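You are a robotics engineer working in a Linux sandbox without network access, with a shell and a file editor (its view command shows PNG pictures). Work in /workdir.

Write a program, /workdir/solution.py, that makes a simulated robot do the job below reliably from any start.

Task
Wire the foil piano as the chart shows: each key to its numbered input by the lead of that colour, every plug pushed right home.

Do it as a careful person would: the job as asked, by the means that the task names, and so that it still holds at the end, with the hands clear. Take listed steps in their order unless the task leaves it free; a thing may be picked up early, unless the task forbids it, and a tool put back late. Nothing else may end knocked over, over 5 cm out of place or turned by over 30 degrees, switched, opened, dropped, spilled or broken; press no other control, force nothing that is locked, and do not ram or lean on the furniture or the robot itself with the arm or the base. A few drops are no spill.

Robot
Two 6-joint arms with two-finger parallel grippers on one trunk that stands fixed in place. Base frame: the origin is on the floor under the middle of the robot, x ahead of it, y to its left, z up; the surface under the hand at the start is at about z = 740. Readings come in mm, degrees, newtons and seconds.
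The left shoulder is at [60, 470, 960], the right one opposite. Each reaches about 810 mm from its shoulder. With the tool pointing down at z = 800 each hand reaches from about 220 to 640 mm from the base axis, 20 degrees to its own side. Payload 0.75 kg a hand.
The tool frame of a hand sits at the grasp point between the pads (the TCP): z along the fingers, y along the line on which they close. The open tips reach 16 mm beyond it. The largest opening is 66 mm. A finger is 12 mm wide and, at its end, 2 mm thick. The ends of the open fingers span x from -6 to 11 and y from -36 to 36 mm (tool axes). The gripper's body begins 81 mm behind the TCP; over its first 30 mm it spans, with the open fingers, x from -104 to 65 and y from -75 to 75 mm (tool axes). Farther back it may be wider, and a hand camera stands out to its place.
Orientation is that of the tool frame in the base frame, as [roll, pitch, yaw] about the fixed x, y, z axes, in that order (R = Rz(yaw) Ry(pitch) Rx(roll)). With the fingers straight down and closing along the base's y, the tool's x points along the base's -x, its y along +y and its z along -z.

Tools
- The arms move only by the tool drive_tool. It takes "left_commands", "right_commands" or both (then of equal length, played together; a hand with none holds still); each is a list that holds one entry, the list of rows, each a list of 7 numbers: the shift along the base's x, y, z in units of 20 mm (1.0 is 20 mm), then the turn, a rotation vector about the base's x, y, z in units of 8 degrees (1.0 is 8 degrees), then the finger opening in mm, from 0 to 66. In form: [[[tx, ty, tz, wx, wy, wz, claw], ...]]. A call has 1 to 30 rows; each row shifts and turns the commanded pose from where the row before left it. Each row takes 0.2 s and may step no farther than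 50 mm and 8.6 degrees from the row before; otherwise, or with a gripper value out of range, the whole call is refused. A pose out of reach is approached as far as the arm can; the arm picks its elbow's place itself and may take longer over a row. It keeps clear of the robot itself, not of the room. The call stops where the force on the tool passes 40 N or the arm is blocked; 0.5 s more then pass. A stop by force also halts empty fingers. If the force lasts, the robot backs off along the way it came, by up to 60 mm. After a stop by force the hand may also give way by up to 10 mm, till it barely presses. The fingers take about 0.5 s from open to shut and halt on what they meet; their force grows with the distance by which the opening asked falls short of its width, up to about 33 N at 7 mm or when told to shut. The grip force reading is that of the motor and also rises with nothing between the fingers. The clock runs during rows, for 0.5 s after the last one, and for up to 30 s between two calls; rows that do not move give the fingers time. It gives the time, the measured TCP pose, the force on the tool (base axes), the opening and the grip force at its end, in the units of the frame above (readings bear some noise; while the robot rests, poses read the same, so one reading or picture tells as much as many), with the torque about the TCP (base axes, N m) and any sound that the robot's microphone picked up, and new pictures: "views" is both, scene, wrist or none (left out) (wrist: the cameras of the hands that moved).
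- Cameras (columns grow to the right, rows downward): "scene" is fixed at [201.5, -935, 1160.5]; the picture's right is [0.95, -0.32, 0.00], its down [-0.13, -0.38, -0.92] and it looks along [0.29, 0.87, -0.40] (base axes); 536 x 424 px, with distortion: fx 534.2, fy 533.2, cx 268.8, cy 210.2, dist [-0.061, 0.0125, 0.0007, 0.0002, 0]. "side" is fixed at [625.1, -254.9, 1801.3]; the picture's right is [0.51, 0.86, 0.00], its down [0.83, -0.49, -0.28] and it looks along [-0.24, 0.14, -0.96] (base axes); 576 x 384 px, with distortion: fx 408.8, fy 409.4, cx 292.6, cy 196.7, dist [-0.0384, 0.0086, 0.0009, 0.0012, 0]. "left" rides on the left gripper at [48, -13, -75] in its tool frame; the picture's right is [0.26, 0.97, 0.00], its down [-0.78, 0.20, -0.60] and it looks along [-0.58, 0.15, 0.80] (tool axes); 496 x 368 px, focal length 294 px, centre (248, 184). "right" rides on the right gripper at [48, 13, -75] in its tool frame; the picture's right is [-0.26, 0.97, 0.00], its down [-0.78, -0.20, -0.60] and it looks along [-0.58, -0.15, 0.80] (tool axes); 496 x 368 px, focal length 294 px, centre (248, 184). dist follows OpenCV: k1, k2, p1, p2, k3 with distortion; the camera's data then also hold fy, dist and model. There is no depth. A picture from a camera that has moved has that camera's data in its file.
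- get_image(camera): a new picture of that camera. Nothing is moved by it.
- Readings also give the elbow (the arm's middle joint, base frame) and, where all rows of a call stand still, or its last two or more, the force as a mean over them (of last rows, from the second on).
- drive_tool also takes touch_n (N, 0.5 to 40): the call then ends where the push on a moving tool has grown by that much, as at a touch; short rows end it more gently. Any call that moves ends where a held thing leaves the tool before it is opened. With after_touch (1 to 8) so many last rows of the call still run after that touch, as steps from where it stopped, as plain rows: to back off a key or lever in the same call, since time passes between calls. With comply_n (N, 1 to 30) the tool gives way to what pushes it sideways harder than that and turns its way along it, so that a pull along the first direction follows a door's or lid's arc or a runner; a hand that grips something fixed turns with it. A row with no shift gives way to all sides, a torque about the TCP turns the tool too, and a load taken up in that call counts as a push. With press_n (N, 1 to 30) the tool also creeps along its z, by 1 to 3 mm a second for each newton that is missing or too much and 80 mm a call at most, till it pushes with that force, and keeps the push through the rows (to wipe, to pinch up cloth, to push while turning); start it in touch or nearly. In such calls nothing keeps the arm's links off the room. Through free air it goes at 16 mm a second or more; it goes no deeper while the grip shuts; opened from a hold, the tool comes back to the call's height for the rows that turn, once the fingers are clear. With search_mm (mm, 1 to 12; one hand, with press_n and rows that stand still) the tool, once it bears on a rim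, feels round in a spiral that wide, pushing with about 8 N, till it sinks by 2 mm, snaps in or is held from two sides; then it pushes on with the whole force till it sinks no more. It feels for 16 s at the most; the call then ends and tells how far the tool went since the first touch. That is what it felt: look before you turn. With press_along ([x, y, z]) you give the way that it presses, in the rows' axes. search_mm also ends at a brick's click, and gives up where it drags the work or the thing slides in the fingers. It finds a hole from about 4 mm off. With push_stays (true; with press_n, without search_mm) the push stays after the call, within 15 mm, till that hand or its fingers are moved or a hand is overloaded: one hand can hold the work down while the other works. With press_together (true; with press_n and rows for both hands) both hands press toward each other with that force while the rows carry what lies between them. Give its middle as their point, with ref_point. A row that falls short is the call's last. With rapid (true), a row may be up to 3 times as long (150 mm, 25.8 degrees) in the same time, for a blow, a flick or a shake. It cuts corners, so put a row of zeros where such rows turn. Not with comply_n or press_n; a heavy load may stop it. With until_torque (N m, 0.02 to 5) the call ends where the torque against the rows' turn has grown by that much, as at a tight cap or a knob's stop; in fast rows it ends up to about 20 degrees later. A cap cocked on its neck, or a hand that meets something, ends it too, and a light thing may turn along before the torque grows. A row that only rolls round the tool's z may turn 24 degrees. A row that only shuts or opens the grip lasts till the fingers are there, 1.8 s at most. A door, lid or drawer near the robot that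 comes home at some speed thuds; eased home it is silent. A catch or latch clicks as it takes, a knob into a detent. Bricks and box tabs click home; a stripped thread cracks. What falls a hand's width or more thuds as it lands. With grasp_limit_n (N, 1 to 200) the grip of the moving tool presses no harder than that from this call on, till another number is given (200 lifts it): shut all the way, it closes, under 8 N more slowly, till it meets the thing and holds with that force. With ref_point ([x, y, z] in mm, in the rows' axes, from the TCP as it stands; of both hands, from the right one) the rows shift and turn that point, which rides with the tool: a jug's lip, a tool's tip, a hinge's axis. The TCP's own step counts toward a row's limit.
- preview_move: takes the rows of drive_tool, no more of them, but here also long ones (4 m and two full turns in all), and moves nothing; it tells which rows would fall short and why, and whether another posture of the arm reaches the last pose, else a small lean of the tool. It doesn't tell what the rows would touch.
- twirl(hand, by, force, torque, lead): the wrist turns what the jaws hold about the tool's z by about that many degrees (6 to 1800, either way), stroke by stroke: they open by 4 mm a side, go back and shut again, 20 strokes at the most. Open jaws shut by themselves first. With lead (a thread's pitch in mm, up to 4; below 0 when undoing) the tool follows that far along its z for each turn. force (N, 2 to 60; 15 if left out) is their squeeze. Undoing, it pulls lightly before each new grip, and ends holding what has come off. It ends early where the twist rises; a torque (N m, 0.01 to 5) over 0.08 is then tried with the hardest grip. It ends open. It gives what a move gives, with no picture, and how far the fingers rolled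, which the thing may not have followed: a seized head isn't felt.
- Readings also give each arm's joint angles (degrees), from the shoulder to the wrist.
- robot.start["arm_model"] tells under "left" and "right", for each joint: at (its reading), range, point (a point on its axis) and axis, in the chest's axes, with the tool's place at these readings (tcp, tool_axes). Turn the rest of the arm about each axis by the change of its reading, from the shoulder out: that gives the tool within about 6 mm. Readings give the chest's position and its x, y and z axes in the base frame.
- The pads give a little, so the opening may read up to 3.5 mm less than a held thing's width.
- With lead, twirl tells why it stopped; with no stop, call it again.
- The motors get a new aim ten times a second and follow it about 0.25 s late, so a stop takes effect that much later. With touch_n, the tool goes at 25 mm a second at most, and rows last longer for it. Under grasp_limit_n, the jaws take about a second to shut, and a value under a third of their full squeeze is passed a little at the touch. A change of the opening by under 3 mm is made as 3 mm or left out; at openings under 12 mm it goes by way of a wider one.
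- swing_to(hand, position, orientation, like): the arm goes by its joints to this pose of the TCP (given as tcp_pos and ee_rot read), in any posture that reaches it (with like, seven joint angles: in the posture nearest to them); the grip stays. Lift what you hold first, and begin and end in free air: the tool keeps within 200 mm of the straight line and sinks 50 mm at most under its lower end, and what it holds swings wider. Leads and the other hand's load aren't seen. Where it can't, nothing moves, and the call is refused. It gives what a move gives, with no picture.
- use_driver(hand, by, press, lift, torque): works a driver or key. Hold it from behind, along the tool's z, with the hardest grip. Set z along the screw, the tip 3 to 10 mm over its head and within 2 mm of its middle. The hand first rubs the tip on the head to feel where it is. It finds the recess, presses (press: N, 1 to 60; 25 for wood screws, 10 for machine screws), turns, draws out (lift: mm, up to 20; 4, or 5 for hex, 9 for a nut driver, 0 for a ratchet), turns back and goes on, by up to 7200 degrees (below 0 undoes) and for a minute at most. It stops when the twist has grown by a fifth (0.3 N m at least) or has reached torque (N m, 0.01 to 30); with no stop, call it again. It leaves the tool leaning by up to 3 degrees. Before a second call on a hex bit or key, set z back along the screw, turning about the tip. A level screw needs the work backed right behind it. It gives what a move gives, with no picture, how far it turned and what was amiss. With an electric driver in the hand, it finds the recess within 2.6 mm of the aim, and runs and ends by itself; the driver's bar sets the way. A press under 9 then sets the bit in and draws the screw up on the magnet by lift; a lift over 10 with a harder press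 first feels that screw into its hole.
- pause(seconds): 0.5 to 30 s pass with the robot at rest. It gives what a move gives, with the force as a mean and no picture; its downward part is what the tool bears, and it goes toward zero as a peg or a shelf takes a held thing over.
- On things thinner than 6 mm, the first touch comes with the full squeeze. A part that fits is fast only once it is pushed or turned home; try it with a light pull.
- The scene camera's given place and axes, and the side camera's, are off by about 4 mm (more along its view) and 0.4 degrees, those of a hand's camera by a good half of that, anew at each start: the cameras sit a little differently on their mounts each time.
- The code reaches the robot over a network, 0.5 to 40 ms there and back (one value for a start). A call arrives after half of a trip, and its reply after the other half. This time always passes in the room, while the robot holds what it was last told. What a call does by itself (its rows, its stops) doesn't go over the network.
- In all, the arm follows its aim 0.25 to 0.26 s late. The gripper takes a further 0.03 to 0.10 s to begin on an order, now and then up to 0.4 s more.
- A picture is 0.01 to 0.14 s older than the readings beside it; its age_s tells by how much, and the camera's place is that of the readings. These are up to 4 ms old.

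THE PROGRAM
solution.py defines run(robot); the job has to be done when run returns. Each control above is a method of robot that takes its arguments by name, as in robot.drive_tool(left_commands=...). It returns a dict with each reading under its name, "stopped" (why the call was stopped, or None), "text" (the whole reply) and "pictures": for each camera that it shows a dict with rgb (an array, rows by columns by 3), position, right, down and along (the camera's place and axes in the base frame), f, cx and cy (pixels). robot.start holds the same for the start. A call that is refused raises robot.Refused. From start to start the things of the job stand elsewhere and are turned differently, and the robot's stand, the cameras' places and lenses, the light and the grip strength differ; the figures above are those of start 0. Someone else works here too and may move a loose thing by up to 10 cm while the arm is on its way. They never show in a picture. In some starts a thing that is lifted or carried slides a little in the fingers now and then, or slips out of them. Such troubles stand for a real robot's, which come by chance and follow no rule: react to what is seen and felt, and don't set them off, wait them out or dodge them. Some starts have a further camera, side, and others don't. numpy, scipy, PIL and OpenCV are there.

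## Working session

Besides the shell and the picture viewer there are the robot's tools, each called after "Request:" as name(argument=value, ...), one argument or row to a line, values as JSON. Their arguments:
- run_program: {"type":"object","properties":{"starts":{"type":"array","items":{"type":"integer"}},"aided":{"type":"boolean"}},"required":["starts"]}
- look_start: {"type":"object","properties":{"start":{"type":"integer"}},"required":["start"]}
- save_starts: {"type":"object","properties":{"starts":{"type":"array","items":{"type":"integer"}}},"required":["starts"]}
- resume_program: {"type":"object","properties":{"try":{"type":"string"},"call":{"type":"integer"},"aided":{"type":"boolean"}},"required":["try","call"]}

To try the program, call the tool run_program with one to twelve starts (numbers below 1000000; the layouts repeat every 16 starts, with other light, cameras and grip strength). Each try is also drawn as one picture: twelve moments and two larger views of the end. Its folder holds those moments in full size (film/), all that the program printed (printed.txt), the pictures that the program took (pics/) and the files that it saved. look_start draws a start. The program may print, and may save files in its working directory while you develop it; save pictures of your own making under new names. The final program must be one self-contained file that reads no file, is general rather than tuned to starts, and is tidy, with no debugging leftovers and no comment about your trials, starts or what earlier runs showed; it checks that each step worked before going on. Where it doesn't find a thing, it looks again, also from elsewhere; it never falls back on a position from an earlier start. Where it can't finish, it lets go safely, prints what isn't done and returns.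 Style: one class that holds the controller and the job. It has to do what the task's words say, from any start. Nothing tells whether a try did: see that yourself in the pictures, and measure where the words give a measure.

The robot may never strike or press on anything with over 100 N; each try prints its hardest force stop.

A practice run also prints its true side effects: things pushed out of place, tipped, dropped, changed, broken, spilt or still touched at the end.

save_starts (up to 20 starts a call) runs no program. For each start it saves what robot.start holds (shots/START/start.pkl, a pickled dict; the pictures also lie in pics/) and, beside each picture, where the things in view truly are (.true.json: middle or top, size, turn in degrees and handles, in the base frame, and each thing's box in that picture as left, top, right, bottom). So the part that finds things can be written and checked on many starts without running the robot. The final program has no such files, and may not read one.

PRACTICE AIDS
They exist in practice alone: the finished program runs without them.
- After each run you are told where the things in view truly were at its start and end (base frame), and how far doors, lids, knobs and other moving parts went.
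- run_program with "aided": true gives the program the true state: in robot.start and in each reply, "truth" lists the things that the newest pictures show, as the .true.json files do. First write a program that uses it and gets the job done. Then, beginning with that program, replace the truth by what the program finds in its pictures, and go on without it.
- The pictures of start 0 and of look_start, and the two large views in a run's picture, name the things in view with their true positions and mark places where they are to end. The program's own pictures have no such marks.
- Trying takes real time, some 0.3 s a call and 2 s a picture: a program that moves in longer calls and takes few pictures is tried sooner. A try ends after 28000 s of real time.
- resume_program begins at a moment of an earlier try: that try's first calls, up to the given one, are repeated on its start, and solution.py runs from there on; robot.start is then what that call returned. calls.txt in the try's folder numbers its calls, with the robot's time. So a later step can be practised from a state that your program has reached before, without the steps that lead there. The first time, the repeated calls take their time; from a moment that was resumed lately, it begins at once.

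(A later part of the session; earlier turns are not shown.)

```bash
cd /workdir && cat src/p5_insert.py
```

```text
    # ---------------------------------------------------------------- swivel

    def swivel_pose(self, spot, length, slant, tilt, gap=0.0):
        """The pose that has the pin's tip at the piano's front edge, slant off the vertical."""
        y, askew = spot
        yaw = self.board[2] + 180 + askew
        pads = self.to_room([-BOARD_HALF - gap, y, TABLE_Z + 9]) + length * (
            turn(2, yaw) @ turn(1, slant) @ UP)
        axes = facing(yaw, tilt)
        return pads - axes @ PADS, axes

    def swivel_spot(self, hand, socket):
        """The handiest (place along the front edge, yaw against it), or None if there is none."""
        def cost(spot):
            return abs(spot[0] - SOCKETS[socket, 1]) / 100 + (spot[1] / 10) ** 2 + sum(
                self.strain(hand, *self.swivel_pose(spot, 29, slant, tilt))
                for slant, tilt in ((52, 38), (-8, 30)))
        spot = min(itertools.product(range(-120, 121, 20), range(-40, 41, 10)), key=cost)
        return spot if cost(spot) < np.inf else None

    def swivel(self, hand, held, spot, lean, margin):
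        """Pushes the pin against the front edge in a light grip until the plug has that lean."""
        length = (held.tip - PADS) @ held.pin
        widest = max(min(held.lean + 20, 92), min(held.lean, 102))
        start, end = np.array([widest - 38, 38, 3]), np.array([lean - 30, 30, 2])
        place, axes = self.swivel_pose(spot, length, *start[:2], margin)
        away = turn(2, self.board[2]) @ [-1, 0, 0]
        if not self.travel(hand, place + 28 * UP, axes):
            return
        self.settle(hand, place + 18 * UP, axes, 1.5)
        short = self.lower(hand, place, axes, 5)
        if short < 6:
            self.set_grip(hand, 0, grasp_limit_n=3)
            self.follow(hand, [self.swivel_pose(spot, length, *stage)
                               for stage in np.linspace(start, end, 7)], 2.5)
            self.settle(hand, *self.swivel_pose(spot, length, *end), 2.5)
            self.say('   limit 3 aim', lean, 'swivel end', self.to_board(self.pose(hand)[0]) - self.to_board(self.swivel_pose(spot, length, *end)[0]), spot)
            self.set_grip(hand, 0, grasp_limit_n=200)
            self.lean = lean
        else: self.say('   swivel blocked', short)
        place, axes = self.pose(hand)
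        self.follow(hand, [(place + 18 * away + 4 * UP, axes), (place + 18 * away + 50 * UP, axes)])

    # ---------------------------------------------------------------- pushing home

    def plug_pose(self, socket, tip, pin, yaw, above=0.0):
        """The pose that holds a plug upright with its tip that far above a socket."""
        lean, skew = bearing(pin[[2, 0]]), np.degrees(np.arcsin(pin[1]))
        axes = turn(2, yaw) @ turn(1, 180) @ turn(0, skew) @ turn(1, -lean)
        return self.to_room(SOCKETS[socket]) + above * UP - axes @ tip, axes

    def plug_yaw(self, hand, socket, tip, pin):
        """The handiest yaw for pushing the plug in, or None if the hand doesn't reach."""
        def cost(yaw):
            return (wrap(yaw - self.board[2]) / 60) ** 2 + sum(
                self.strain(hand, *self.plug_pose(socket, tip, pin, yaw, above))
                for above in (-14, 45))
        yaw = min(range(-180, 180, 10), key=cost)
        return yaw if cost(yaw) < np.inf else None

    def lean_for(self, hand, socket):
        """A lean of the plug with which this hand can serve a socket, or None."""
        if self.swivel_spot(hand, socket) is None:
            return None
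        for lean in (30, 34, 38):
            pins = turn(1, lean + np.array([-6, 3])) @ UP
            if all(self.plug_yaw(hand, socket, PADS + 30 * pin, pin) is not None for pin in pins):
                return lean
        return None

    def handicap(self, hand, socket):
        """How ill a hand is suited to serve a socket; a failure at it counts one."""
        far = norm(self.to_room(SOCKETS[socket]) - self.shoulder[hand])
        lean = self.lean_for(hand, socket)
        return far / 100 + (100 if lean is None else lean / 8) + self.failures[hand, socket]

    def server(self, holder, socket):
        """The hand that is to serve a socket with a plug that holder has picked up."""
        return min(SIDE, key=lambda hand: self.handicap(hand, socket) + (hand != holder))

    def fit_to_push(self, hand, held, socket):
        """Whether a plug sits in the fingers so that they can push it in."""
        if held is None:
            return False
        room = BODY_HALF - max((FINGER_OUTLINE[1:3] - held.middle) @ held.pin)
        return (10 < held.lean < 47 and -3 < room < 12
                and self.plug_yaw(hand, socket, held.tip, held.pin) is not None)

    def offset(self, hand, held, socket):
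        """The way from the pin's tip to the mouth of a socket; its z is how deep the pin is in."""
        place, axes = self.pose(hand)
        return self.to_room(SOCKETS[socket]) - place - axes @ held.tip

    def engaged(self, hand, colour, socket):
        """The held plug if it is seen to be upright with its pin in the socket, else None."""
        held = self.held_plug(hand, colour, sunk=True)
        self.probe('at', hand, colour, held, socket)
        if held is None:
            return None
        off, upright = self.offset(hand, held, socket), (self.pose(hand)[1] @ held.pin)[2] < -0.96
        self.say('   engaged?', off, held.lean, held.quality)
        return held if upright and norm(off[:2]) < 7 and 3.5 < off[2] < 18 else None

    def enter(self, hand, held, socket, yaw, ahead):
        """Lowers the pin into the socket as far as it goes freely, feeling for the hole."""
        place, axes = self.plug_pose(socket, held.tip, held.pin, yaw)
        aim = ahead * turn(2, yaw)[:, 0]
        for _ in range(3):
            self.follow(hand, [(place + aim + 11 * UP, axes)])
            self.settle(hand, place + aim + 7 * UP, axes, 0.7)
            self.follow(hand, [(place + aim + 3 * UP, axes)], 3)
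            self.friction = self.force
            self.lower(hand, place + aim - 14 * UP, axes, 4)
            self.state('lowered', hand, held, socket, axes)
            off = self.offset(hand, held, socket) + aim
            if off[2] > 1.5 or norm(off[:2]) < 2:
                break
        if off[2] < 5:
            self.send(hand, np.zeros((10, 6)), press_n=5, search_mm=5, press_along=[0, 0, -1])
            self.play[hand] = np.zeros(6)
            self.state('searched', hand, held, socket, axes)

    def push(self, hand, held, socket, yaw, pushes):
        """Presses and rocks the plug until it snaps, slips in the fingers or keels over."""
        upright = self.plug_pose(socket, held.tip, held.pin, yaw)[1]
        start, heard = self.offset(hand, held, socket), set(self.heard)
        for force, forward, sideways in pushes:
            rock = turn(2, yaw) @ turn(1, forward) @ turn(0, sideways) @ turn(2, -yaw)
            self.bear(hand, held.tip, rock @ upright, self.friction + force * UP)
            self.state('push%d,%d,%d' % (force, forward, sideways), hand, held, socket, upright)
            off = self.offset(hand, held, socket)
            if self.heard != heard or off[2] > 17.5 or norm((off - start)[:2]) > 5.5:
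                break

    def pull(self, hand, held, socket):
        """Pulls the held plug out of its socket; returns whether it came."""
        for force in (6, 10, 13, 16, 19, 21):
            self.bear(hand, held.tip, self.pose(hand)[1], -force * UP)
            self.state('pull%d' % force, hand, held, socket, self.pose(hand)[1])
            if self.offset(hand, held, socket)[2] < 6:
                place, axes = self.pose(hand)
                self.follow(hand, [(place + 15 * UP, axes)], 5)
                break
        if not self.holding(hand) or self.offset(hand, held, socket)[2] >= 6:
            return False
        self.forget(socket)
        return True

    def standing_out(self, hand, socket):
        """How far a plug just let go stands out, seen from a side where no cord hides its foot."""
        (place, axes), middle, rough = self.pose(hand), self.to_room(SOCKETS[socket]), []
        for spin in turn(2, np.array([0, 35, -35])):
            pose = middle + spin @ (place - middle), spin @ axes
            if self.strain(hand, *pose) < np.inf:
                self.settle(hand, *pose, 4)
            view = self.snap(hand)
            self.track(view)
            foot = self.foot(view, socket)
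            gap = self.gap(view, socket, foot)
            self.say('   gap', gap, foot is not None)
            if gap is None and self.emptied(view, socket):
                break
            if gap is not None and foot is not None:
                return gap
            rough += [] if gap is None else [gap + 0.7]
        return min(rough, default=3.0)

    def seat(self, hand, colour, held, socket, yaw):
        """Pushes an engaged plug home and lets go; takes a new hold while it is seen to stand out.

        A plug that can't be pushed flush has a cord under its shoulder and is pulled out again.
        """
        for flush in FLUSH:
            if "snap" not in self.heard:
                self.push(hand, held, socket, yaw, PUSHES)
            if "snap" in self.heard:
                self.push(hand, held, socket, yaw, LAST_PUSHES)
            for _ in range(2):
                self.bear(hand, held.tip, self.pose(hand)[1], 0.2 * self.force)
            if (self.holding(hand) and "snap" not in self.heard and socket not in self.filled
                    and not self.engaged(hand, colour, socket)):
                return
            self.let_go(hand)
            self.filled[socket] = colour
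            gap = self.standing_out(hand, socket)
            self.seated(colour, socket, gap)
            if gap < flush:
                self.home.add(socket)
            if socket in self.home or socket not in self.filled:
                return
            held = self.regrip(hand, colour, socket, yaw, np.clip(gap, 0, 9))
            if held is None:
                return
        if not self.pull(hand, held, socket):
            self.let_go(hand)

    def regrip(self, hand, colour, socket, yaw, gap):
        """Takes hold of a plug that stands out of its socket by gap; None if that fails."""
        self.lean = 30
        pin = turn(1, self.lean) @ UP
        place, axes = self.plug_pose(socket, PADS + 30 * pin, pin, yaw, gap + BODY_HALF - PIN_TIP)
        self.grip[hand] = 22.0
        if norm(self.pose(hand)[0] - place) > 70:
            self.park(OTHER[hand])
            self.travel(hand, place - 50 * axes[:, 2], axes, 890)
        self.settle(hand, place - 30 * axes[:, 2], axes, 1.5)
        self.follow(hand, [(place, axes)], 8)
        self.settle(hand, place, axes, 1.0)
        self.set_grip(hand, 0)
        self.say('regripped')
        held = self.engaged(hand, colour, socket)
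        if held is None:
            self.let_go(hand)
        return held

    def take_seated(self, socket):
        """Takes hold of the plug in a socket; returns the hand, the plug and the yaw, or None."""
        pin = turn(1, 30) @ UP
        for hand in sorted(SIDE, key=lambda hand: self.handicap(hand, socket)):
            yaw = self.plug_yaw(hand, socket, PADS + 30 * pin, pin)
            held = yaw is not None and self.regrip(hand, self.filled[socket], socket, yaw, 1)
            if held:
                self.friction = np.zeros(3)
                return hand, held, yaw
        return None

    def insert(self, hand, colour, held, socket, ahead):
        """Carries the plug to a socket and pushes it home; returns whether the piano was seen."""
        yaw = self.plug_yaw(hand, socket, held.tip, held.pin)
        for back, above, tilt in ((60, 75, 28), (100, 110, 20), (20, 55, 20)):
            pin = turn(1, min(held.lean, tilt)) @ UP
            place, axes = self.plug_pose(socket, held.tip, pin, yaw, above)
            self.travel(hand, place - back * turn(2, yaw)[:, 0], axes, 875)
            if self.locate(self.snap(hand)):
                break
            self.say('   no rings')
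        else:
            return False
        if self.travel(hand, *self.plug_pose(socket, held.tip, held.pin, yaw, 18), 0):
            lean, held = held.lean, self.held_plug(hand, colour)
            self.probe('hover', hand, colour, held, socket)
            if held and (abs(held.lean - lean) < 8 or self.fit_to_push(hand, held, socket)):
                self.track(held.view)
                self.heard.clear()
                self.enter(hand, held, socket, yaw, ahead)
                if "snap" in self.heard or self.engaged(hand, colour, socket):
                    self.seat(hand, colour, held, socket, yaw)
        if self.grip[hand] == 0:
            place, axes = self.pose(hand)
            self.follow(hand, [(place + 35 * UP, axes)], 5)
        return True

    def unplug(self, socket):
        """Pulls a lead's first plug out again and lifts the lead; returns the hand or None."""
        taken = self.take_seated(socket)
        if taken is None:
            return None
        hand, held, _ = taken
        if self.pull(hand, held, socket):
            self.hoist(hand, self.to_room(SOCKETS[socket]))
            return hand
        self.let_go(hand)
        return None

    # ---------------------------------------------------------------- the job

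    def fetch(self, colour, socket):
        """Tries to pick up a plug of a colour, by preference with a hand that can serve the socket.

        Returns the hand, or None if no plug is found within reach.
        """
        hands_on = {hand: self.server(hand, socket) != hand for hand in SIDE}

        def drawback(choice):
            plug, hand = choice
            return (2 * hands_on[hand] + sum(norm(plug.middle - place) < 15 for place in self.tried)
                    + 4 * (1 - plug.quality) + norm(plug.middle - self.shoulder[hand]) / 1000)

        for plugs in self.loose_plugs(colour):
            for plug, hand in sorted(itertools.product(plugs, SIDE), key=drawback):
                if self.grasp_pose(hand, plug.middle, plug.pin):
                    plug = self.examine(hand, colour, plug)
                    if plug and self.grasp_pose(hand, plug.middle, plug.pin):
                        self.probe('examined', hand, colour, plug, None)
                        self.pick(hand, plug)
                        return hand
        return None

    def serve(self, hand, colour, socket):
        """Swivels the held plug as far as needed and plugs it in."""
        spot, lean = self.swivel_spot(hand, socket), self.lean_for(hand, socket)
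        if self.anchor(colour) is not None:
            self.hoist(hand, self.to_room([-110, spot[0], 0]), self.board[2] + 180 + spot[1],
                       self.anchor(colour))
        margins, aims = [24, 16, 9], [-1.5, 1.5, 0]
        while aims and self.holding(hand):
            held = self.held_plug(hand, colour)
            if held is None:
                place, axes = self.pose(hand)
                self.follow(hand, [(place + 15 * UP, turn(2, 15 * SIDE[hand]) @ axes)])
                held = self.held_plug(hand, colour)
            self.probe('picked' if len(margins) + len(aims) == 6 else 'swivelled' if len(aims) == 3 else 'again', hand, colour, held, socket)
            if self.fit_to_push(hand, held, socket):
                if not self.insert(hand, colour, held, socket, aims.pop()):
                    return
            elif held and margins and lean + 5 < held.lean < 115:
                self.swivel(hand, held, spot, lean, margins.pop())
            else:
                return

    def connect(self, colour, socket, hand=None):
        """Gets a plug of a colour into a socket, beginning with one that hand may hold already."""
        fresh, misses, self.tried = self.anchor(colour) is None, 0, []
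        for _ in range(9):
            hand = hand if hand and self.holding(hand) else self.fetch(colour, socket)
            if hand is None:
                break
            if not self.holding(hand):
                misses += 1
                if misses == 3 and self.anchor(colour) is not None:
                    break
                continue
            if colour in self.caught:
                self.draw_out(hand, self.caught.pop(colour))
                self.say('   drawn out')
            if fresh:
                self.lay_out(hand, colour)
                fresh = False
            if self.holding(hand) and self.server(hand, socket) != hand:
                self.lay_down(hand, OTHER[hand], colour)
                self.failures[OTHER[hand], socket] += 0.3
                continue
            if self.holding(hand) and self.lean_for(hand, socket):
                self.serve(hand, colour, socket)
            if socket in self.filled:
                break
            self.failures[hand, socket] += 1
            if self.holding(hand):
                self.lay_down(hand, self.server(hand, socket), colour)
            self.check_piano(hand)

    def wire(self, colour, key, socket):
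        """Plugs in both ends of a lead, and starts anew if the second plug can't be had."""
        holder = None
        for last in (False, True):
            if key not in self.filled:
                self.say('---', colour, SOCKET_NAMES[key])
                self.connect(colour, key, holder)
            if key in self.filled and socket not in self.filled:
                self.say('---', colour, SOCKET_NAMES[socket])
                self.connect(colour, socket)
            if key not in self.filled or socket in self.filled or last:
                return
            holder = self.unplug(key)

    def inspect(self):
        """Looks at all plugs anew, and pushes those again that aren't known to be home."""
        self.check_piano("right")
        unseen = set(self.filled)
        for x, y, yaw in ((30, -60, 0), (30, 60, 0), (10, 0, 0), (10, -60, 60), (10, 60, -60),
                          (60, -60, -30), (60, 60, 30), (0, -90, -40), (0, 90, 40)):
            view = unseen and self.look_down(self.to_room([x, y, 800]), 210, yaw=yaw, tilt=25)
            for socket in sorted(unseen) if view and self.track(view) else ():
                gap = self.gap(view, socket)
                self.say('   far gap', SOCKET_NAMES[socket], gap)
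                if self.emptied(view, socket) if gap is None else gap < 2 * max(FLUSH):
                    unseen.remove(socket)
        self.home -= unseen
        for socket in sorted(set(self.filled) - self.home):
            self.say('--- again', SOCKET_NAMES[socket])
            colour, taken = self.filled[socket], self.take_seated(socket)
            if taken:
                hand, held, yaw = taken
                self.heard = {"snap"}
                self.seat(hand, colour, held, socket, yaw)
                if socket not in self.filled:
                    self.connect(colour, socket, hand)

    def work(self):
        if not self.get_bearings():
            print("The piano wasn't found.")
            return
        wiring = self.read_chart()
        self.say('chart', wiring)
        if wiring is None:
            print("The chart couldn't be read.")
            return
        self.survey()
        order = sorted(wiring, key=lambda colour: abs(self.to_board(self.lying[colour].middle)[1])
                       if colour in self.lying else np.inf)
        self.mark()
        for _ in range(3):
            for colour in order:
                if self.reading["clock"] < PATIENCE:
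                    self.wire(colour, *wiring[colour])
            self.inspect()
            if len(self.home) == len(SOCKETS):
                break

    def run(self):
        """Does the job, takes the hands out of the way and tells what is left undone."""
        try:
            self.work()
        except self.robot.Refused as refusal:
            print(f"A move was refused: {refusal}")
        for hand in SIDE:
            if self.grip[hand] == 0:
                place, axes = self.pose(hand)
                self.lower(hand, np.r_[place[:2], TABLE_Z + 10], axes, 5)
                self.let_go(hand)
            self.park(hand)
        undone = [name for socket, name in enumerate(SOCKET_NAMES) if socket not in self.home]
        if undone:
            print("Not done: no plug is seen to be home in socket " + ", ".join(undone))
        else:
            print("All ten plugs are home.")
```

```bash
cd /workdir && cat src/p2_see.py
```

```text
    # ---------------------------------------------------------------- cameras

    @staticmethod
    def given_camera(picture):
        u, _, v = np.linalg.svd(np.array([picture[k] for k in ("right", "down", "along")]).T)
        return np.array(picture["position"], float), u @ v

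    def eye_on_tool(self, hand, error=None):
        error = self.error[hand] if error is None else error
        place, axes = self.mount[hand]
        return place + error[6:9], Rotation.from_rotvec(error[9:], True).as_matrix() @ axes

    def eye_in_room(self, hand, joints, error=None):
        error = self.error[hand] if error is None else error
        place, axes = self.forward(hand, joints + error[:6])
        eye, eye_axes = self.eye_on_tool(hand, error)
        return place + axes @ eye, axes @ eye_axes

    def snap(self, hand):
        """A new picture of a hand's camera, with the joint readings that belong to it."""
        picture = self.robot.get_image(camera=hand)["pictures"][hand]
        eye, eye_axes = self.given_camera(picture)
        axes = eye_axes @ self.mount[hand][1].T
        view = SimpleNamespace(
            hand=hand, rgb=np.asarray(picture["rgb"], np.uint8), focal=picture["f"],
            centre=np.array([picture["cx"], picture["cy"]], float),
            joints=self.inverse(hand, eye - axes @ self.mount[hand][0], axes),
            opening=self.reading[hand + "_opening"])
        view.gray = cv2.cvtColor(view.rgb, cv2.COLOR_RGB2GRAY).astype(np.float32)
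        view.eye = self.eye_in_room(hand, view.joints)
        return view

    @staticmethod
    def project(view, points, eye=None):
        place, axes = view.eye if eye is None else eye
        seen = (points - place) @ axes
        return view.centre + view.focal * seen[..., :2] / np.maximum(seen[..., 2:], 1.0)

    @staticmethod
    def on_level(view, pixels, z):
        """Where the rays through these pixels meet the height z."""
        flat = (np.asarray(pixels, float) - view.centre) / view.focal
        rays = np.concatenate([flat, np.ones_like(flat[..., :1])], -1) @ view.eye[1].T
        return view.eye[0] + rays * (z - view.eye[0][2]) / np.minimum(rays[..., 2:], -0.05)

    @staticmethod
    def sample(image, pixels):
        """The image's values at an array of pixels, zero outside it."""
        table = np.asarray(pixels, np.float32).reshape((-1,) + ((1,) + np.shape(pixels))[-2:])
        values = cv2.remap(image, table, None, cv2.INTER_LINEAR)
        return values.reshape(np.shape(pixels)[:-1] + image.shape[2:])

    def clear(self, view):
        """1 where the fingers don't hide the view."""
        mask = np.ones(view.rgb.shape[:2], np.float32)
        for side in (-1, 1):
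            outline = FINGER_OUTLINE * [1, side, 1] + [0, side * view.opening / 2, 0]
            outer, tip, heel, inner = self.project(view, outline, self.eye_on_tool(view.hand))
            corners = [tip + 900 * unit(outer - tip), tip, heel, heel + 900 * unit(inner - heel)]
            cv2.fillPoly(mask, [np.int32(corners)], 0)
        return cv2.erode(mask, np.ones((7, 7)), borderValue=0)

    def balanced(self, view):
        """A picture without its colour cast; what was overexposed stays white."""
        white = self.white[view.hand]
        return cv2.GaussianBlur(np.minimum(view.rgb / white, 255 / white.max()), (0, 0), 0.6)

    def chroma(self, view):
        """Saturation and hue of each pixel as a complex number."""
        hsv = cv2.cvtColor(self.balanced(view), cv2.COLOR_RGB2HSV)
        hue, saturation, value = np.moveaxis(hsv, -1, 0)
        return saturation * np.clip(value / 14, 0, 1) * np.exp(1j * np.radians(hue))

    def likeness(self, view, colour):
        """1 for a pixel of a lead's colour, 0 for a grey one."""
        hue, saturation = COLOURS[colour]
        ratio = self.chroma(view) / (saturation * np.exp(1j * np.radians(hue)))
        return np.clip(1 - np.hypot(np.minimum(ratio.real - 1, 0), 1.5 * ratio.imag), 0, 1)

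    def tint(self, view, colour):
        """How much light of a lead's hue each pixel has; unlike saturation it blurs evenly."""
        channels = np.exp(1j * np.radians(np.array([0, 120, 240]) - COLOURS[colour][0]))
        light = self.balanced(view) @ channels
        return np.float32(np.maximum(light.real - 0.7 * abs(light.imag), 0))

    def from_above(self, view, image, middle, half, cell, yaw=0.0):
        """A level square round middle as seen from above, and the room's point of each cell."""
        steps = np.arange(-round(half / cell), round(half / cell) + 1) * cell
        square = np.stack(np.meshgrid(steps, steps, [0.0], indexing="ij"), -1)[:, :, 0]
        points = middle + square @ turn(2, yaw).T
        return self.sample(image, self.project(view, points)), points

    @staticmethod
    def summit(score, points, i, j):
        """The point between the cells at which the score peaks near cell i, j."""
        fine = [(a - c) / (2 * min(a - 2 * b + c, -1e-9))
                for a, b, c in (score[i - 1:i + 2, j], score[i, j - 1:j + 2])]
        return points[i, j] + fine @ (points[[i + 1, i], [j, j + 1]] - points[i, j])

    def vantage(self, hand, target, distance, yaw=None, tilt=-10.0, lead=24.0):
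        """A pose from which the camera sees target, lead degrees ahead of the fingers' way."""
        eye = self.eye_on_tool(hand)[0]
        ray = unit(turn(1, -lead) @ UP - [0, eye[1] / distance, 0])
        yaw = bearing(target - self.shoulder[hand]) / 2 if yaw is None else yaw
        options = []
        for more_yaw, more_tilt, share in itertools.product(
                range(-60, 61, 15), range(-16, 49, 8), (1.0, 0.85, 1.2)):
            axes = facing(yaw + more_yaw, tilt + more_tilt)
            place = target - axes @ (ray * distance * share + eye)
            if place[2] > self.top_near(place) + 35 and abs(tilt + more_tilt) <= 36:
                cost = (more_yaw / 20) ** 2 + (more_tilt / 12) ** 2 + 4 * abs(share - 1)
                options.append((cost, place, axes))
        return self.easiest(hand, options)

    def top_near(self, place):
        """Height of what may stand under the fingers there."""
        if self.board is None:
            return 850
        x, y, _ = self.to_board(place)
        return 835 if x > -70 and abs(y) < BOARD_HALF + 20 else BOARD_Z

    def look(self, hand, target, distance, **how):
        """A picture of target from about that far, or None if the hand can't get one."""
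        pose = self.vantage(hand, np.asarray(target, float), distance, **how)
        if pose is None:
            return None
        self.park(OTHER[hand])
        self.grip[hand] = 66.0
        self.travel(hand, *pose)
        return self.snap(hand)

    # ---------------------------------------------------------------- the piano

    def rings(self, view, middle, half, cell):
        """(pixel, point) of each ring within a square on the level of a socket row, best first."""
        image, points = self.from_above(view, view.gray, middle, half + 11, cell)
        steps = np.arange(-round(10 / cell), round(10 / cell) + 1) * cell
        radius = np.hypot(*np.meshgrid(steps, steps))
        blur = max(0.2, 0.45 * norm(middle - view.eye[0]) / view.focal)
        hole, ring = (1 / (1 + np.exp((radius - edge) / blur))
                      for edge in (HOLE_RADIUS, RING_RADIUS))
        weight = np.clip((9.6 - radius) / cell + 0.5, 0, 1)
        weight /= weight.sum()
        zones = np.stack([hole, ring - hole, 1 - ring])
        sums = np.stack([cv2.filter2D(image, cv2.CV_64F, zone * weight) for zone in zones], -1)
        shades = sums @ np.linalg.inv(np.einsum("aij,bij,ij->ab", zones, zones, weight))
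        mean = sums.sum(-1)
        spread = cv2.filter2D(image * image, cv2.CV_64F, weight) - mean ** 2
        score = ((shades * sums).sum(-1) - mean ** 2) / (spread + 4)
        hole, ring, face = np.moveaxis(shades, -1, 0)
        if middle[2] < SOCKETS[:, 2].mean():
            likely = (face > hole + 25) & (face > ring - 15)
        else:
            likely = ring > face + 10
        peaks = likely & (ring > hole + 8) & (score > 0.72)
        peaks &= score == cv2.dilate(score, np.ones((7, 7)))
        peaks &= abs(points - middle).max(-1) <= half
        found = []
        for i, j in sorted(np.argwhere(peaks), key=lambda at: -score[tuple(at)]):
            point = self.summit(score, points, i, j)
            rim = self.project(view, point + [[8, 0, 0], [-8, 0, 0], [0, 8, 0], [0, -8, 0]])
            if (rim > 0).all() and (rim < view.rgb.shape[1::-1]).all():
                found.append((self.project(view, point), point))
        return found

    def learn_labels(self):
        """Keeps a picture of each socket's label, for they stay in sight as the sockets fill."""
        views = {id(view): view for view, stand, *_ in self.sightings
                 if stand == len(self.former_boards)}.values()
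        layers = [np.dstack([view.gray, self.clear(view)]) for view in views]
        for mark in range(len(SOCKETS), len(MARKS)):
            patches = [self.from_above(view, layer, self.to_room(MARKS[mark]), 11, 0.5,
                                       self.board[2])[0] for view, layer in zip(views, layers)]
            patches = [(patch[..., 0] - patch[..., 0].mean()) / (patch[..., 0].std() + 1)
                       for patch in patches if patch[..., 1].min() > 0.9]
            if patches:
                self.labels[mark] = np.median(patches, axis=0)

    def label(self, view, mark, reach):
        """(pixel, point) of a label within reach of its place as a list, empty if it isn't seen."""
        image, points = self.from_above(view, view.gray, self.to_room(MARKS[mark]), reach + 11, 0.5,
                                        self.board[2])
        score = cv2.matchTemplate(image, self.labels[mark], cv2.TM_CCOEFF_NORMED)
        i, j = np.add(np.unravel_index(score[1:-1, 1:-1].argmax(), np.subtract(score.shape, 2)), 1)
        if score[i, j] < max(0.8, score[i - 1:i + 2, j - 1:j + 2].max()):
            return []
        point = self.summit(score, points[22:, 22:], i, j)
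        return [(self.project(view, point), point)]

    def match_marks(self, view, middle):
        """The ways to lay the piano on most rings and labels in view, as (pose, {mark: pixel})."""
        seen = [(k, pixel, point) for row in (0, 5) for pixel, point in
                self.rings(view, np.r_[middle[:2], SOCKETS[row, 2]], 240, 0.8)[:8]
                for k in range(row, row + 5) if k not in self.filled]
        seen += [(k, *found) for k in self.labels for found in self.label(view, k, 130)]
        labelled = [(k, complex(*point[:2]), pixel) for k, pixel, point in seen]
        pattern = MARKS[:, 0] + 1j * MARKS[:, 1]
        ways = {}
        for (k, a, _), (m, b, _) in itertools.combinations(labelled, 2):
            if k == m or a == b:
                continue
            scale = (a - b) / (pattern[k] - pattern[m])
            if abs(abs(scale) - 1) > 0.15 or abs(np.angle(scale, True)) > 60:
                continue
            origin = a - scale * pattern[k]
            hits = {n: pixel for n, at, pixel in labelled
                    if abs(origin + scale * pattern[n] - at) < 7}
            ways[frozenset((n, *pixel) for n, pixel in hits.items())] = (
                np.array([origin.real, origin.imag, np.angle(scale, True)]), hits)
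        most = max(map(len, ways), default=0)
        return [way for key, way in ways.items() if len(key) == most]

    def calibrate(self):
        """Fits the arms' errors and the piano's poses to all marks sighted so far."""
        spread = np.tile(ERROR_SPREAD, 2)
        boards = np.array(self.former_boards + [self.board])
        data = [[np.array(column) for column in zip(*(
            (view.joints, stand, MARKS[mark], (pixel - view.centre) / view.focal)
            for view, stand, mark, pixel in self.sightings if view.hand == hand))]
            for hand in SIDE]

        def misfit(x):
            poses = x[24:].reshape(-1, 3)
            parts = [x[:24] / spread, ((poses - boards) / [100, 100, 5]).ravel()]
            for hand, error, columns in zip(SIDE, (x[:12], x[12:24]), data):
                if columns:
                    joints, stands, marks, rays = columns
                    eyes, axes = self.eye_in_room(hand, joints, error)
                    points = np.einsum("nij,nj->ni", turn(2, poses[stands, 2]), marks)
                    points[:, :2] += poses[stands, :2]
                    seen = np.einsum("ni,nij->nj", points - eyes, axes)
                    off = (seen[:, :2] / seen[:, 2:] - rays).ravel() / 0.002
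                    parts.append(off / (1 + off ** 2) ** 0.25)
            return np.concatenate(parts)

        x = least_squares(misfit, np.r_[self.error["left"], self.error["right"], boards.ravel()],
                          x_scale="jac", max_nfev=30).x
        self.error, self.board = dict(zip(SIDE, (x[:12], x[12:24]))), x[-3:]
        self.former_boards = list(x[24:-3].reshape(-1, 3))
        for view, *_ in self.sightings:
            view.eye = self.eye_in_room(view.hand, view.joints)

    def note(self, view, found):
        """Takes the {mark: pixel} of one picture into the calibration."""
        stand = len(self.former_boards)
        self.sightings = [sighting for sighting in self.sightings if sighting[0] is not view]
        self.sightings += [(view, stand, mark, pixel) for mark, pixel in found.items()]
        self.calibrate()

    def sight(self, view, reach):
        """{mark: pixel} of the marks that are seen within reach of their places and agree."""
        found = {}
        for mark, point in enumerate(self.to_room(MARKS)):
            if mark in self.filled or norm(point - view.eye[0]) > 400:
                continue
            if mark < len(SOCKETS):
                seen = self.rings(view, point, reach, 0.4 if reach < 12 else 0.8)
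            else:
                seen = self.label(view, mark, reach) if mark in self.labels else []
            for pixel, at in seen[:1]:
                found[mark] = pixel, at - point
        shift = np.median([off for _, off in found.values()], axis=0) if found else None
        return {mark: pixel for mark, (pixel, off) in found.items()
                if norm(off - shift) < 1.5 + reach / 3}

    def track(self, view):
        """Fits the piano's pose to the marks near their places; returns whether there are any."""
        found = self.sight(view, 8)
        if not found:
            return False
        marks, pixels, before = MARKS[list(found)], np.array(list(found.values())), self.board

        def misfit(x):
            """Unknowns: the change of the piano's pose and the error in the camera's height."""
            eye = view.eye[0] + x[3] * UP, view.eye[1]
            off = self.project(view, self.to_room(marks, before + x[:3]), eye) - pixels
            return np.r_[off.ravel() / 0.7, x / [4, 4, 1, 0.8]]

        x = least_squares(misfit, np.zeros(4), loss="soft_l1").x
        self.say('   track', sorted(found), x, 'res', abs(misfit(x)[:-4]).max())
        self.board = before + x[:3]
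        return True

    def locate(self, view):
        """Like track, but also finds a piano that has been moved a good way."""
        ways = self.match_marks(view, self.to_room([30, 0, 0]))
        if len(ways) == 1 and len(ways[0][1]) > max(3, len(self.sight(view, 8)) + 1):
            self.say('   piano moved?', ways[0][0] - self.board, sorted(ways[0][1]))
            self.board = ways[0][0]
        return self.track(view)

    def find_piano(self, hand):
        """Looks round until the marks in one picture fit the piano in only one way."""
        if self.board is None:
            spots = [np.array([x, y, 780.0]) for y in (-70, 70, -210, 210) for x in (440, 350, 530)]
        else:
            spots = [self.to_room([x, y, 780]) for y in (0, -90, 90) for x in (0, -90, 80)]
        for spot in spots:
            for distance in (300, 270, 330):
                view = self.look(hand, spot, distance, yaw=0, tilt=0, lead=15)
                ways = self.match_marks(view, spot) if view else []
                if not ways or len(ways[0][1]) < 3:
                    break
                board, hits = ways[0]
                if len(ways) == 1 and len(hits) >= (4 if self.labels else 6):
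                    self.former_boards += [self.board] if self.labels else []
                    self.board = board
                    self.note(view, hits)
                    return True
                middle = np.mean([board for board, _ in ways], axis=0)
                spot = self.to_room(SOCKETS[2], middle)
        return False

    def calibrate_hand(self, hand):
        """Photographs the sockets with the wrist turned every way."""
        side, views = SIDE[hand], []
        for yaw, tilt, distance, across in (
                (10, 10, 260, 0), (-25, -5, 200, -50), (-60, 15, 190, -60), (15, -25, 190, -60),
                (35, 30, 150, 0), (75, 20, 170, -30), (110, -15, 180, -60), (160, -20, 190, -60),
                (180, 15, 170, -70), (90, 5, 150, -100), (70, 0, 240, -40)):
            target = self.to_room([25, across * side, 785])
            view = self.look(hand, target, distance, yaw=yaw * side, tilt=tilt, lead=22)
            if view:
                views.append(view)
                ways = self.match_marks(view, target)
                if len(ways) == 1 and len(ways[0][1]) >= 6:
                    self.note(view, ways[0][1])
        if not any(view.hand == hand for view, *_ in self.sightings) and not self.find_piano(hand):
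            return False
        for reach in (16, 3):
            used = 0
            for view in views:
                view.eye = self.eye_in_room(hand, view.joints)
                found = self.sight(view, reach)
                self.note(view, found if len(found) >= 3 else {})
                used += len(found) >= 3
        faces = [self.sample(view.rgb, self.project(view, self.to_room(SOCKETS[k] + [0, y, 0])))
                 for view, _, k, _ in self.sightings if view.hand == hand and k < 5
                 for y in (-14, 14)]
        shades = [face / face.mean() for face in faces if 40 < face.max() < 250]
        if shades:
            self.white[hand] = np.median(shades, axis=0).astype(np.float32)
        return used >= 4 and abs(self.error[hand] / ERROR_SPREAD).max() < 4.5

    def get_bearings(self):
        """Finds the piano and calibrates both hands on it; starts over if that doesn't add up."""
        for _ in range(3):
            self.error = {hand: np.zeros(12) for hand in SIDE}
            self.board, self.former_boards, self.sightings = None, [], []
            if ((self.find_piano("right") or self.find_piano("left"))
                    and self.calibrate_hand("right") and self.calibrate_hand("left")):
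                self.learn_labels()
                return True
            self.say('bearings again', self.error)
        return False

    def check_piano(self, hand):
        """Makes sure that the piano is where it is believed to be."""
        view = self.look(hand, self.to_room([10, -40 * SIDE[hand], 785]), 250, tilt=5, lead=18)
        if not (view and self.locate(view)):
            self.say('   find piano')
            self.find_piano(hand) or self.find_piano(OTHER[hand])
```

```bash
cd /workdir && cat src/dev.py src/devf.py && cat mk.sh bl.sh sm.py && sed -n 150,228p src/p3_plug.py
```

```text
import pickle, time, traceback
np.set_printoptions(precision=1, suppress=True, linewidth=200)
CAP=2400
class Stop(Exception): pass
class Dev(PianoWirer):
    def __init__(s, robot):
        super().__init__(robot); s.log=[]; s.truth=robot.start.get('truth'); s.calls=0; s.lines=[]; s.piano=None; s.raw=[]
        class W:
            Refused=robot.Refused
            def __getattr__(w,k): return getattr(robot,k)
            def get_image(w,**kw):
                r=robot.get_image(**kw); s.calls+=1; s.truth=r.get('truth')
                for t in s.truth or []:
                    if 'piano' in t['name']: s.piano=t
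                return r
            def drive_tool(w,**kw):
                if s.reading['clock']>CAP: raise Stop()
                r=robot.drive_tool(**kw); s.calls+=1
                h_='left' if 'left_commands' in kw else 'right'
                s.raw.append((s.calls,h_,kw,{k[len(h_)+1:]:v for k,v in r.items() if k.startswith(h_+'_')},r['stopped'],getattr(s,'tag',None)))
                h=[l for l in r['text'].split('\n') if 'heard' in l or 'went since' in l]
                if (r['stopped'] and 'touch_n' not in kw) or h: s.say('   drive',str(r['stopped'])[:110],h)
                return r
        s.robot=W()
    def say(s,*a):
        s.lines.append('%d/%d t%d '%(s.calls,len(s.log)-1,s.reading['clock'])+' '.join('%.1f'%x if isinstance(x,float) else str(x) for x in a))
    def snap(s,hand):
        v=super().snap(hand); v.truth=s.truth; v.n=len(s.log); v.call=s.calls; v.filled=dict(s.filled); v.grip=s.grip[hand]; v.board=None if s.board is None else np.array(s.board); s.log.append(v); return v
    def mark(s): s.say('mark', s.board, s.error)
    def true_plug(s,colour,near):
        if not (s.truth and s.piano): return None
        c=np.r_[s.piano['centre'][:2],0]; B=turn(2,s.piano['yaw']+90)
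        T=[((np.array(t['centre'])-c)@B,t) for t in s.truth if t['name']==colour+' plug']
        return min(T,key=lambda a:norm(a[0]-near)) if T else None
    def seated(s,colour,socket,gap):
        t=s.true_plug(colour,SOCKETS[socket])
        s.say('SEATED',colour,SOCKET_NAMES[socket],*((t[0]-SOCKETS[socket],'tilt',t[1]['tilt'],'piano',s.piano['centre'][:2],s.piano['yaw']+90) if t else ()),'mine',s.board,'gap',gap)
    def state(s,tag,hand,held,socket,want):
        place,axes=s.pose(hand); Y=turn(2,bearing(-want[:,0]))
        s.say('     ',tag,'tip',(place+axes@held.tip-s.to_room(SOCKETS[socket]))@Y,'rot',Rotation.from_matrix(axes@want.T).as_rotvec(True)@Y,'F',np.array(s.reading[hand+'_wrist_force'])@Y,'op',s.reading[hand+'_opening'])
    def probe(s,tag,hand,colour,plug,socket):
        if plug is None: return s.say(tag,hand,'NONE',s.reading[hand+'_opening'])
        place,axes=s.pose(hand)
        if hasattr(plug,'lean'):
            m,p=place+axes@plug.middle,axes@plug.pin; txt='lean %.1f mid %s op %.1f'%(plug.lean,plug.middle,s.reading[hand+'_opening'])
            if tag=='hover': txt+=' yaw %.0f'%wrap(bearing(-axes[:,0])-s.board[2])
        else: m,p=plug.middle,plug.pin; txt='at %s yaw %.0f slope %.0f'%(s.to_board(m),wrap(bearing(p)-s.board[2]),np.degrees(np.arcsin(p[2])))
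        me=s.to_board(m+2*p); t=s.true_plug(colour,me)
        if t:
            txt+=' | err %s tilt %.0f true %s'%(me-t[0],np.degrees(np.arccos(-p[2])),t[1]['tilt'])
            if tag in('at','stuck'): txt='true-sock %s'%(t[0]-SOCKETS[socket])+txt[txt.index(' |'):]
        if tag=='picked' and s.piano: txt+=' piano %s %s'%(s.piano['centre'][:2],s.piano['yaw']+90)
        s.say(tag,hand[0],'q %.2f'%plug.quality,txt)
    def peek(s,hand,colour,held,socket):
        if s.robot.start.get('truth'): s.snap(hand); s.probe('at',hand,colour,held,socket)
    def save(s):
        st={k:getattr(s,k) for k in ('error','board','mount','shoulder','filled','white','former_boards','labels')}
        L=[dict(vars(v)) for v in s.log]
        for v in L: v['rgb']=v['gray']=None
        pickle.dump((st,L),open('log.pkl','wb')); pickle.dump(s.raw,open('raw.pkl','wb')); open('trace.txt','w').write('\n'.join(s.lines)+'\n')
def run(robot):
    s=globals().get('Exp',Dev)(robot); t0=time.process_time()
    try: s.run()
    except Stop: pass
    except Exception: s.say(traceback.format_exc()); print('EXC')
    finally:
        print('filled',len(s.filled),'heard',s.heard,'calls',s.calls,'pics',len(s.log),'cpu %.0f'%(time.process_time()-t0),'clock',s.reading['clock']); s.save()


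import pickle, time, traceback
np.set_printoptions(precision=1, suppress=True, linewidth=200)
CAP=2400
class Stop(Exception): pass
class Dev(PianoWirer):
    def __init__(s, robot):
        super().__init__(robot); s.log=[]; s.truth=robot.start.get('truth'); s.calls=0; s.lines=[]; s.piano=None; s.raw=[]
        class W:
            Refused=robot.Refused
            def __getattr__(w,k): return getattr(robot,k)
            def get_image(w,**kw):
                r=robot.get_image(**kw); s.calls+=1; s.truth=r.get('truth')
                for t in s.truth or []:
                    if 'piano' in t['name']: s.piano=t
                return r
            def drive_tool(w,**kw):
                if s.reading['clock']>CAP: raise Stop()
                r=robot.drive_tool(**kw); s.calls+=1
                h_='left' if 'left_commands' in kw else 'right'
                s.raw.append((s.calls,h_,kw,{k[len(h_)+1:]:v for k,v in r.items() if k.startswith(h_+'_')},r['stopped'],getattr(s,'tag',None)))
                h=[l for l in r['text'].split('\n') if 'heard' in l or 'went since' in l]
                if (r['stopped'] and 'touch_n' not in kw) or h: s.say('   drive',str(r['stopped'])[:110],h)
                return r
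        s.robot=W()
    def say(s,*a):
        s.lines.append('%d/%d t%d '%(s.calls,len(s.log)-1,s.reading['clock'])+' '.join('%.1f'%x if isinstance(x,float) else str(x) for x in a))
    def snap(s,hand):
        v=super().snap(hand); v.truth=s.truth; v.n=len(s.log); v.call=s.calls; v.filled=dict(s.filled); v.grip=s.grip[hand]; v.board=None if s.board is None else np.array(s.board); s.log.append(v); return v
    def mark(s): s.say('mark', s.board, s.error)
    def true_plug(s,colour,near):
        if not (s.truth and s.piano): return None
        c=np.r_[s.piano['centre'][:2],0]; B=turn(2,s.piano['yaw']+90)
        T=[((np.array(t['centre'])-c)@B,t) for t in s.truth if t['name']==colour+' plug']
        return min(T,key=lambda a:norm(a[0]-near)) if T else None
    def seated(s,colour,socket,gap):
        t=s.true_plug(colour,SOCKETS[socket])
        s.say('SEATED',colour,SOCKET_NAMES[socket],*((t[0]-SOCKETS[socket],'tilt',t[1]['tilt'],'piano',s.piano['centre'][:2],s.piano['yaw']+90) if t else ()),'mine',s.board,'gap',gap)
    def state(s,tag,hand,held,socket,want):
        place,axes=s.pose(hand); Y=turn(2,bearing(-want[:,0]))
        s.say('     ',tag,'tip',(place+axes@held.tip-s.to_room(SOCKETS[socket]))@Y,'rot',Rotation.from_matrix(axes@want.T).as_rotvec(True)@Y,'F',np.array(s.reading[hand+'_wrist_force'])@Y,'op',s.reading[hand+'_opening'])
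    def probe(s,tag,hand,colour,plug,socket):
        if plug is None: return s.say(tag,hand,'NONE',s.reading[hand+'_opening'])
        place,axes=s.pose(hand)
        if hasattr(plug,'lean'):
            m,p=place+axes@plug.middle,axes@plug.pin; txt='lean %.1f mid %s op %.1f'%(plug.lean,plug.middle,s.reading[hand+'_opening'])
            if tag=='hover': txt+=' yaw %.0f'%wrap(bearing(-axes[:,0])-s.board[2])
        else: m,p=plug.middle,plug.pin; txt='at %s yaw %.0f slope %.0f'%(s.to_board(m),wrap(bearing(p)-s.board[2]),np.degrees(np.arcsin(p[2])))
        me=s.to_board(m+2*p); t=s.true_plug(colour,me)
        if t:
            txt+=' | err %s tilt %.0f true %s'%(me-t[0],np.degrees(np.arccos(-p[2])),t[1]['tilt'])
            if tag in('at','stuck'): txt='true-sock %s'%(t[0]-SOCKETS[socket])+txt[txt.index(' |'):]
        if tag=='picked' and s.piano: txt+=' piano %s %s'%(s.piano['centre'][:2],s.piano['yaw']+90)
        s.say(tag,hand[0],'q %.2f'%plug.quality,txt)
    def peek(s,hand,colour,held,socket):
        if s.robot.start.get('truth'): s.snap(hand); s.probe('at',hand,colour,held,socket)
    def save(s):
        st={k:getattr(s,k) for k in ('error','board','mount','shoulder','filled','white','former_boards','labels')}
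        L=[dict(vars(v)) for v in s.log]
        for v in L: v['rgb']=v['gray']=None
        pickle.dump((st,L),open('log.pkl','wb')); pickle.dump(s.raw,open('raw.pkl','wb')); open('trace.txt','w').write('\n'.join(s.lines)+'\n')
def run(robot):
    s=globals().get('Exp',Dev)(robot); t0=time.process_time()
    try: s.run()
    except Stop: pass
    except Exception: s.say(traceback.format_exc()); print('EXC')
    finally:
        print('filled',len(s.filled),'heard',s.heard,'calls',s.calls,'pics',len(s.log),'cpu %.0f'%(time.process_time()-t0),'clock',s.reading['clock']); s.save()

CAP=3600
class Exp(Dev):
    def __init__(s,robot):
        super().__init__(robot); s.rng=np.random.default_rng(); s.shift_at=[s.rng.uniform(170,1300)]
    def send(s,hand,rows,**how):
        rows=list(rows); moving=len(rows) and abs(np.array(rows)).max()>0.3
        if s.labels and s.shift_at and s.reading['clock']>s.shift_at[0] and moving and not how and s.pose(hand)[0][2]>870:
            s.shift_at.pop(); a=s.rng.uniform(0,6.28); r=s.rng.uniform(20,70)
            d=np.array([r*np.cos(a),r*np.sin(a),s.rng.uniform(-6,6)]); s.board=s.board+d
            s.former_boards=s.former_boards+[s.board-d]
            s.say('FAULT shift',d)
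        if moving and not how and s.holding(hand) and s.pose(hand)[0][2]>815:
            u=s.rng.random()
            if u<0.018:
                k=int(s.rng.integers(1,len(rows)+1)); super().send(hand,rows[:k])
                s.say('FAULT drop at',s.to_board(s.pose(hand)[0]))
                s.grip[hand]=22.0; super().send(hand,np.zeros((5,6))); s.grip[hand]=0.0; super().send(hand,np.zeros((4,6)))
                s.play[hand]=np.zeros(6); return 'left the tool'
            if u<0.045:
                s.say('FAULT loose'); super().send(hand,np.zeros((3,6)),grasp_limit_n=1)
                r=super().send(hand,rows); super().send(hand,np.zeros((3,6)),grasp_limit_n=200); return r
        return super().send(hand,rows,**how)
#!/bin/sh
cd /workdir; cat src/p[0-9]_*.py src/${1:-dev}.py > solution.py
#!/bin/sh
# ./bl.sh RUN START 'purple 4' [width] [drop pattern]
./tr.sh $1 $2 ${4:-125} | awk -v k="--- $3" 'index($0," --- "){on=index($0,k)>0} on' | grep -v "${5:-track\|eased\|swivel end}" | sed 's/ piano \[.*//; s/ op 1[01]\.[0-9]//'
import sys,re,glob
# one line per socket; details only where the attempt wasn't clean
run=sys.argv[1]; starts=sys.argv[2:] or sorted((d.split('start')[1] for d in glob.glob('runs/%s_start*'%run)),key=int)
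for s in starts:
    L=open('runs/%s_start%s/trace.txt'%(run,s)).read().split('\n'); blocks=[]
    for l in L:
        if ' --- ' in l: blocks.append([l])
        elif blocks: blocks[-1].append(l)
    out=[]
    for b in blocks:
        t=[int(l.split()[1][1:]) for l in b if re.match(r'\d+/-?\d+ t\d',l)]
        c=lambda k:sum(k in l for l in b)
        name=b[0].split('--- ')[1]; name=name[0]+name[-1]
        fl=''.join(k*c(w) for k,w in (('m',' missed'),('L','lay down'),('s',' searched'),('R','regripped'),('?','piano moved?'),('n','no rings'),('D','drawn out'),('N','NONE'),('X','Traceback'),('P','heard: pop'),('U','pull6'),('O',' lost'),('%','FAULT drop'),('~','FAULT loose'),('@','FAULT shift'),('F','find piano')))
        fl+='w'*max(0,c('swivelled')-c('picked'))+'h'*max(0,c(' hover')-1)
        n=len([l for l in b if re.search(r' push\d',l)])
        out.append('%s%s:%d/%d%s'%(name,'' if c('SEATED') else '!!',t[-1]-t[0],n,fl))
    print(s,' '.join(out))
        inside, outside = (self.sample(layers, self.project(view, places[:, None] + radius * ways))
                           for radius in ((7.1, 8.3) if key else (7.6, 8.8)))
        step = (inside - outside)[..., 0] / (inside + outside + 10)[..., 0] * (-2.5 if key else 1)
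        score = (step * np.clip(3 - inside[..., 1] / 0.15, 0, 1)).mean(1)
        return places[score.argmax()] if score.max() > 0.27 else None

    def gap(self, view, socket, foot=None):
        """How far the plug stands out of a filled socket, or None if the picture doesn't tell.

        Without the foot that the same picture shows, the measure is a rough one.
        """
        shot = self.shot(view, view.eye, self.filled[socket], self.clear(view), sunk=True)
        foot, doubt = (self.to_room(SOCKETS[socket]), 0.5) if foot is None else (foot, 0.15)

        def shape(x):
            pin = turn(0, x[3]) @ turn(1, x[4]) @ -UP
            return foot + x[:3] - BODY_HALF * pin, pin

        spread = np.array([doubt, doubt, 4, 2, 2])
        x, quality = max((self.fit_plug(shot, shape, [0, 0, gap, 0, 0], spread, (4, 2.5, 1.5))
                          for gap in (0, 4, 8)), key=lambda fit: fit[1])
        return x[2] if quality > 0.7 else None

    def emptied(self, view, socket):
        """Whether a filled socket is seen to be empty after all, which is then noted."""
        for pixel, _ in self.rings(view, self.to_room(SOCKETS[socket]), 3, 0.4)[:1]:
            if self.sample(self.likeness(view, self.filled[socket]), pixel[None])[0] < 0.3:
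                self.say('   EMPTY', socket)
                self.forget(socket)
        return socket not in self.filled

    def forget(self, socket):
        del self.filled[socket]
        self.home.discard(socket)

    def plugs_in(self, view, colour):
        """The loose plugs of a colour in a picture, clearest first."""
        shot, cell = self.table_shot(view, colour), 1.25
        level = TABLE_Z + PLUG_RADIUS + 4
        middle = self.on_level(view, view.centre * [1, 0.65], level)
        half = min(260.0, 0.9 * (view.eye[0][2] - level) + 40)
        limit = {"yellow": 0.62, "green": 0.62}.get(colour, 0.5)
        clear = shot.layers[..., 2]
        mask = clear * np.clip((self.likeness(view, colour) - limit) / 0.2 + 0.5, 0, 1)
        image, points = self.from_above(view, mask, middle, half, cell)
        if cv2.blur(image, (7, 7)).max() < 0.5:
            return []
        steps = np.arange(-24, 25) * cell
        grid = np.stack(np.meshgrid(steps, steps, indexing="ij"), -1)
        yaws, scores = range(0, 360, 15), []
        for yaw in yaws:
            along, across = np.moveaxis(grid @ turn(2, yaw)[:2, :2], -1, 0)
            across = abs(across)
            zones = ((1.0, (abs(along) < 13) & (across < 5.5)),
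                     (0.2, (abs(along + 21) < 6) & (across < 2.5)),
                     (-0.7, (abs(along + 4) < 20) & (abs(across - 11) < 2.5)),
                     (-0.5, (abs(along - 22) < 4) & (across < 7)))
            kernel = sum(weight * zone / zone.sum() for weight, zone in zones)
            scores.append(cv2.filter2D(image, -1, kernel))
        score, plugs = np.max(scores, axis=0), []
        peaks = np.argwhere((score > 0.5) & (score == cv2.dilate(score, np.ones((15, 15)))))
        for i, j in sorted(peaks, key=lambda at: -score[tuple(at)])[:4]:
            pixel = self.project(view, points[i, j])
            for z in (SOCKETS[5, 2], SOCKETS[0, 2], BOARD_Z, TABLE_Z):
                guess = self.on_level(view, pixel, z + PLUG_RADIUS)
                if self.ground(guess) >= z:
                    break
            x, y, _ = self.to_board(guess)
            if x > 200 or abs(y) > 600:
                continue
            plug = self.refine(shot, guess, yaws[np.argmax([layer[i, j] for layer in scores])])
            body = np.array([plug.middle + along * plug.pin + across * np.cross(plug.pin, UP)
                             for along in range(-10, 11, 2) for across in (-3, 0, 3)])
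            filled, shown = (self.sample(layer, self.project(view, body)).sum()
                             for layer in (mask, clear))
            plug.quality *= min(1, filled / (0.9 * shown + 0.1))
            if plug.quality > 0.6 and all(norm(plug.middle - p.middle) > 10 for p in plugs):
                plugs.append(plug)
        return sorted(plugs, key=lambda plug: -plug.quality)
```

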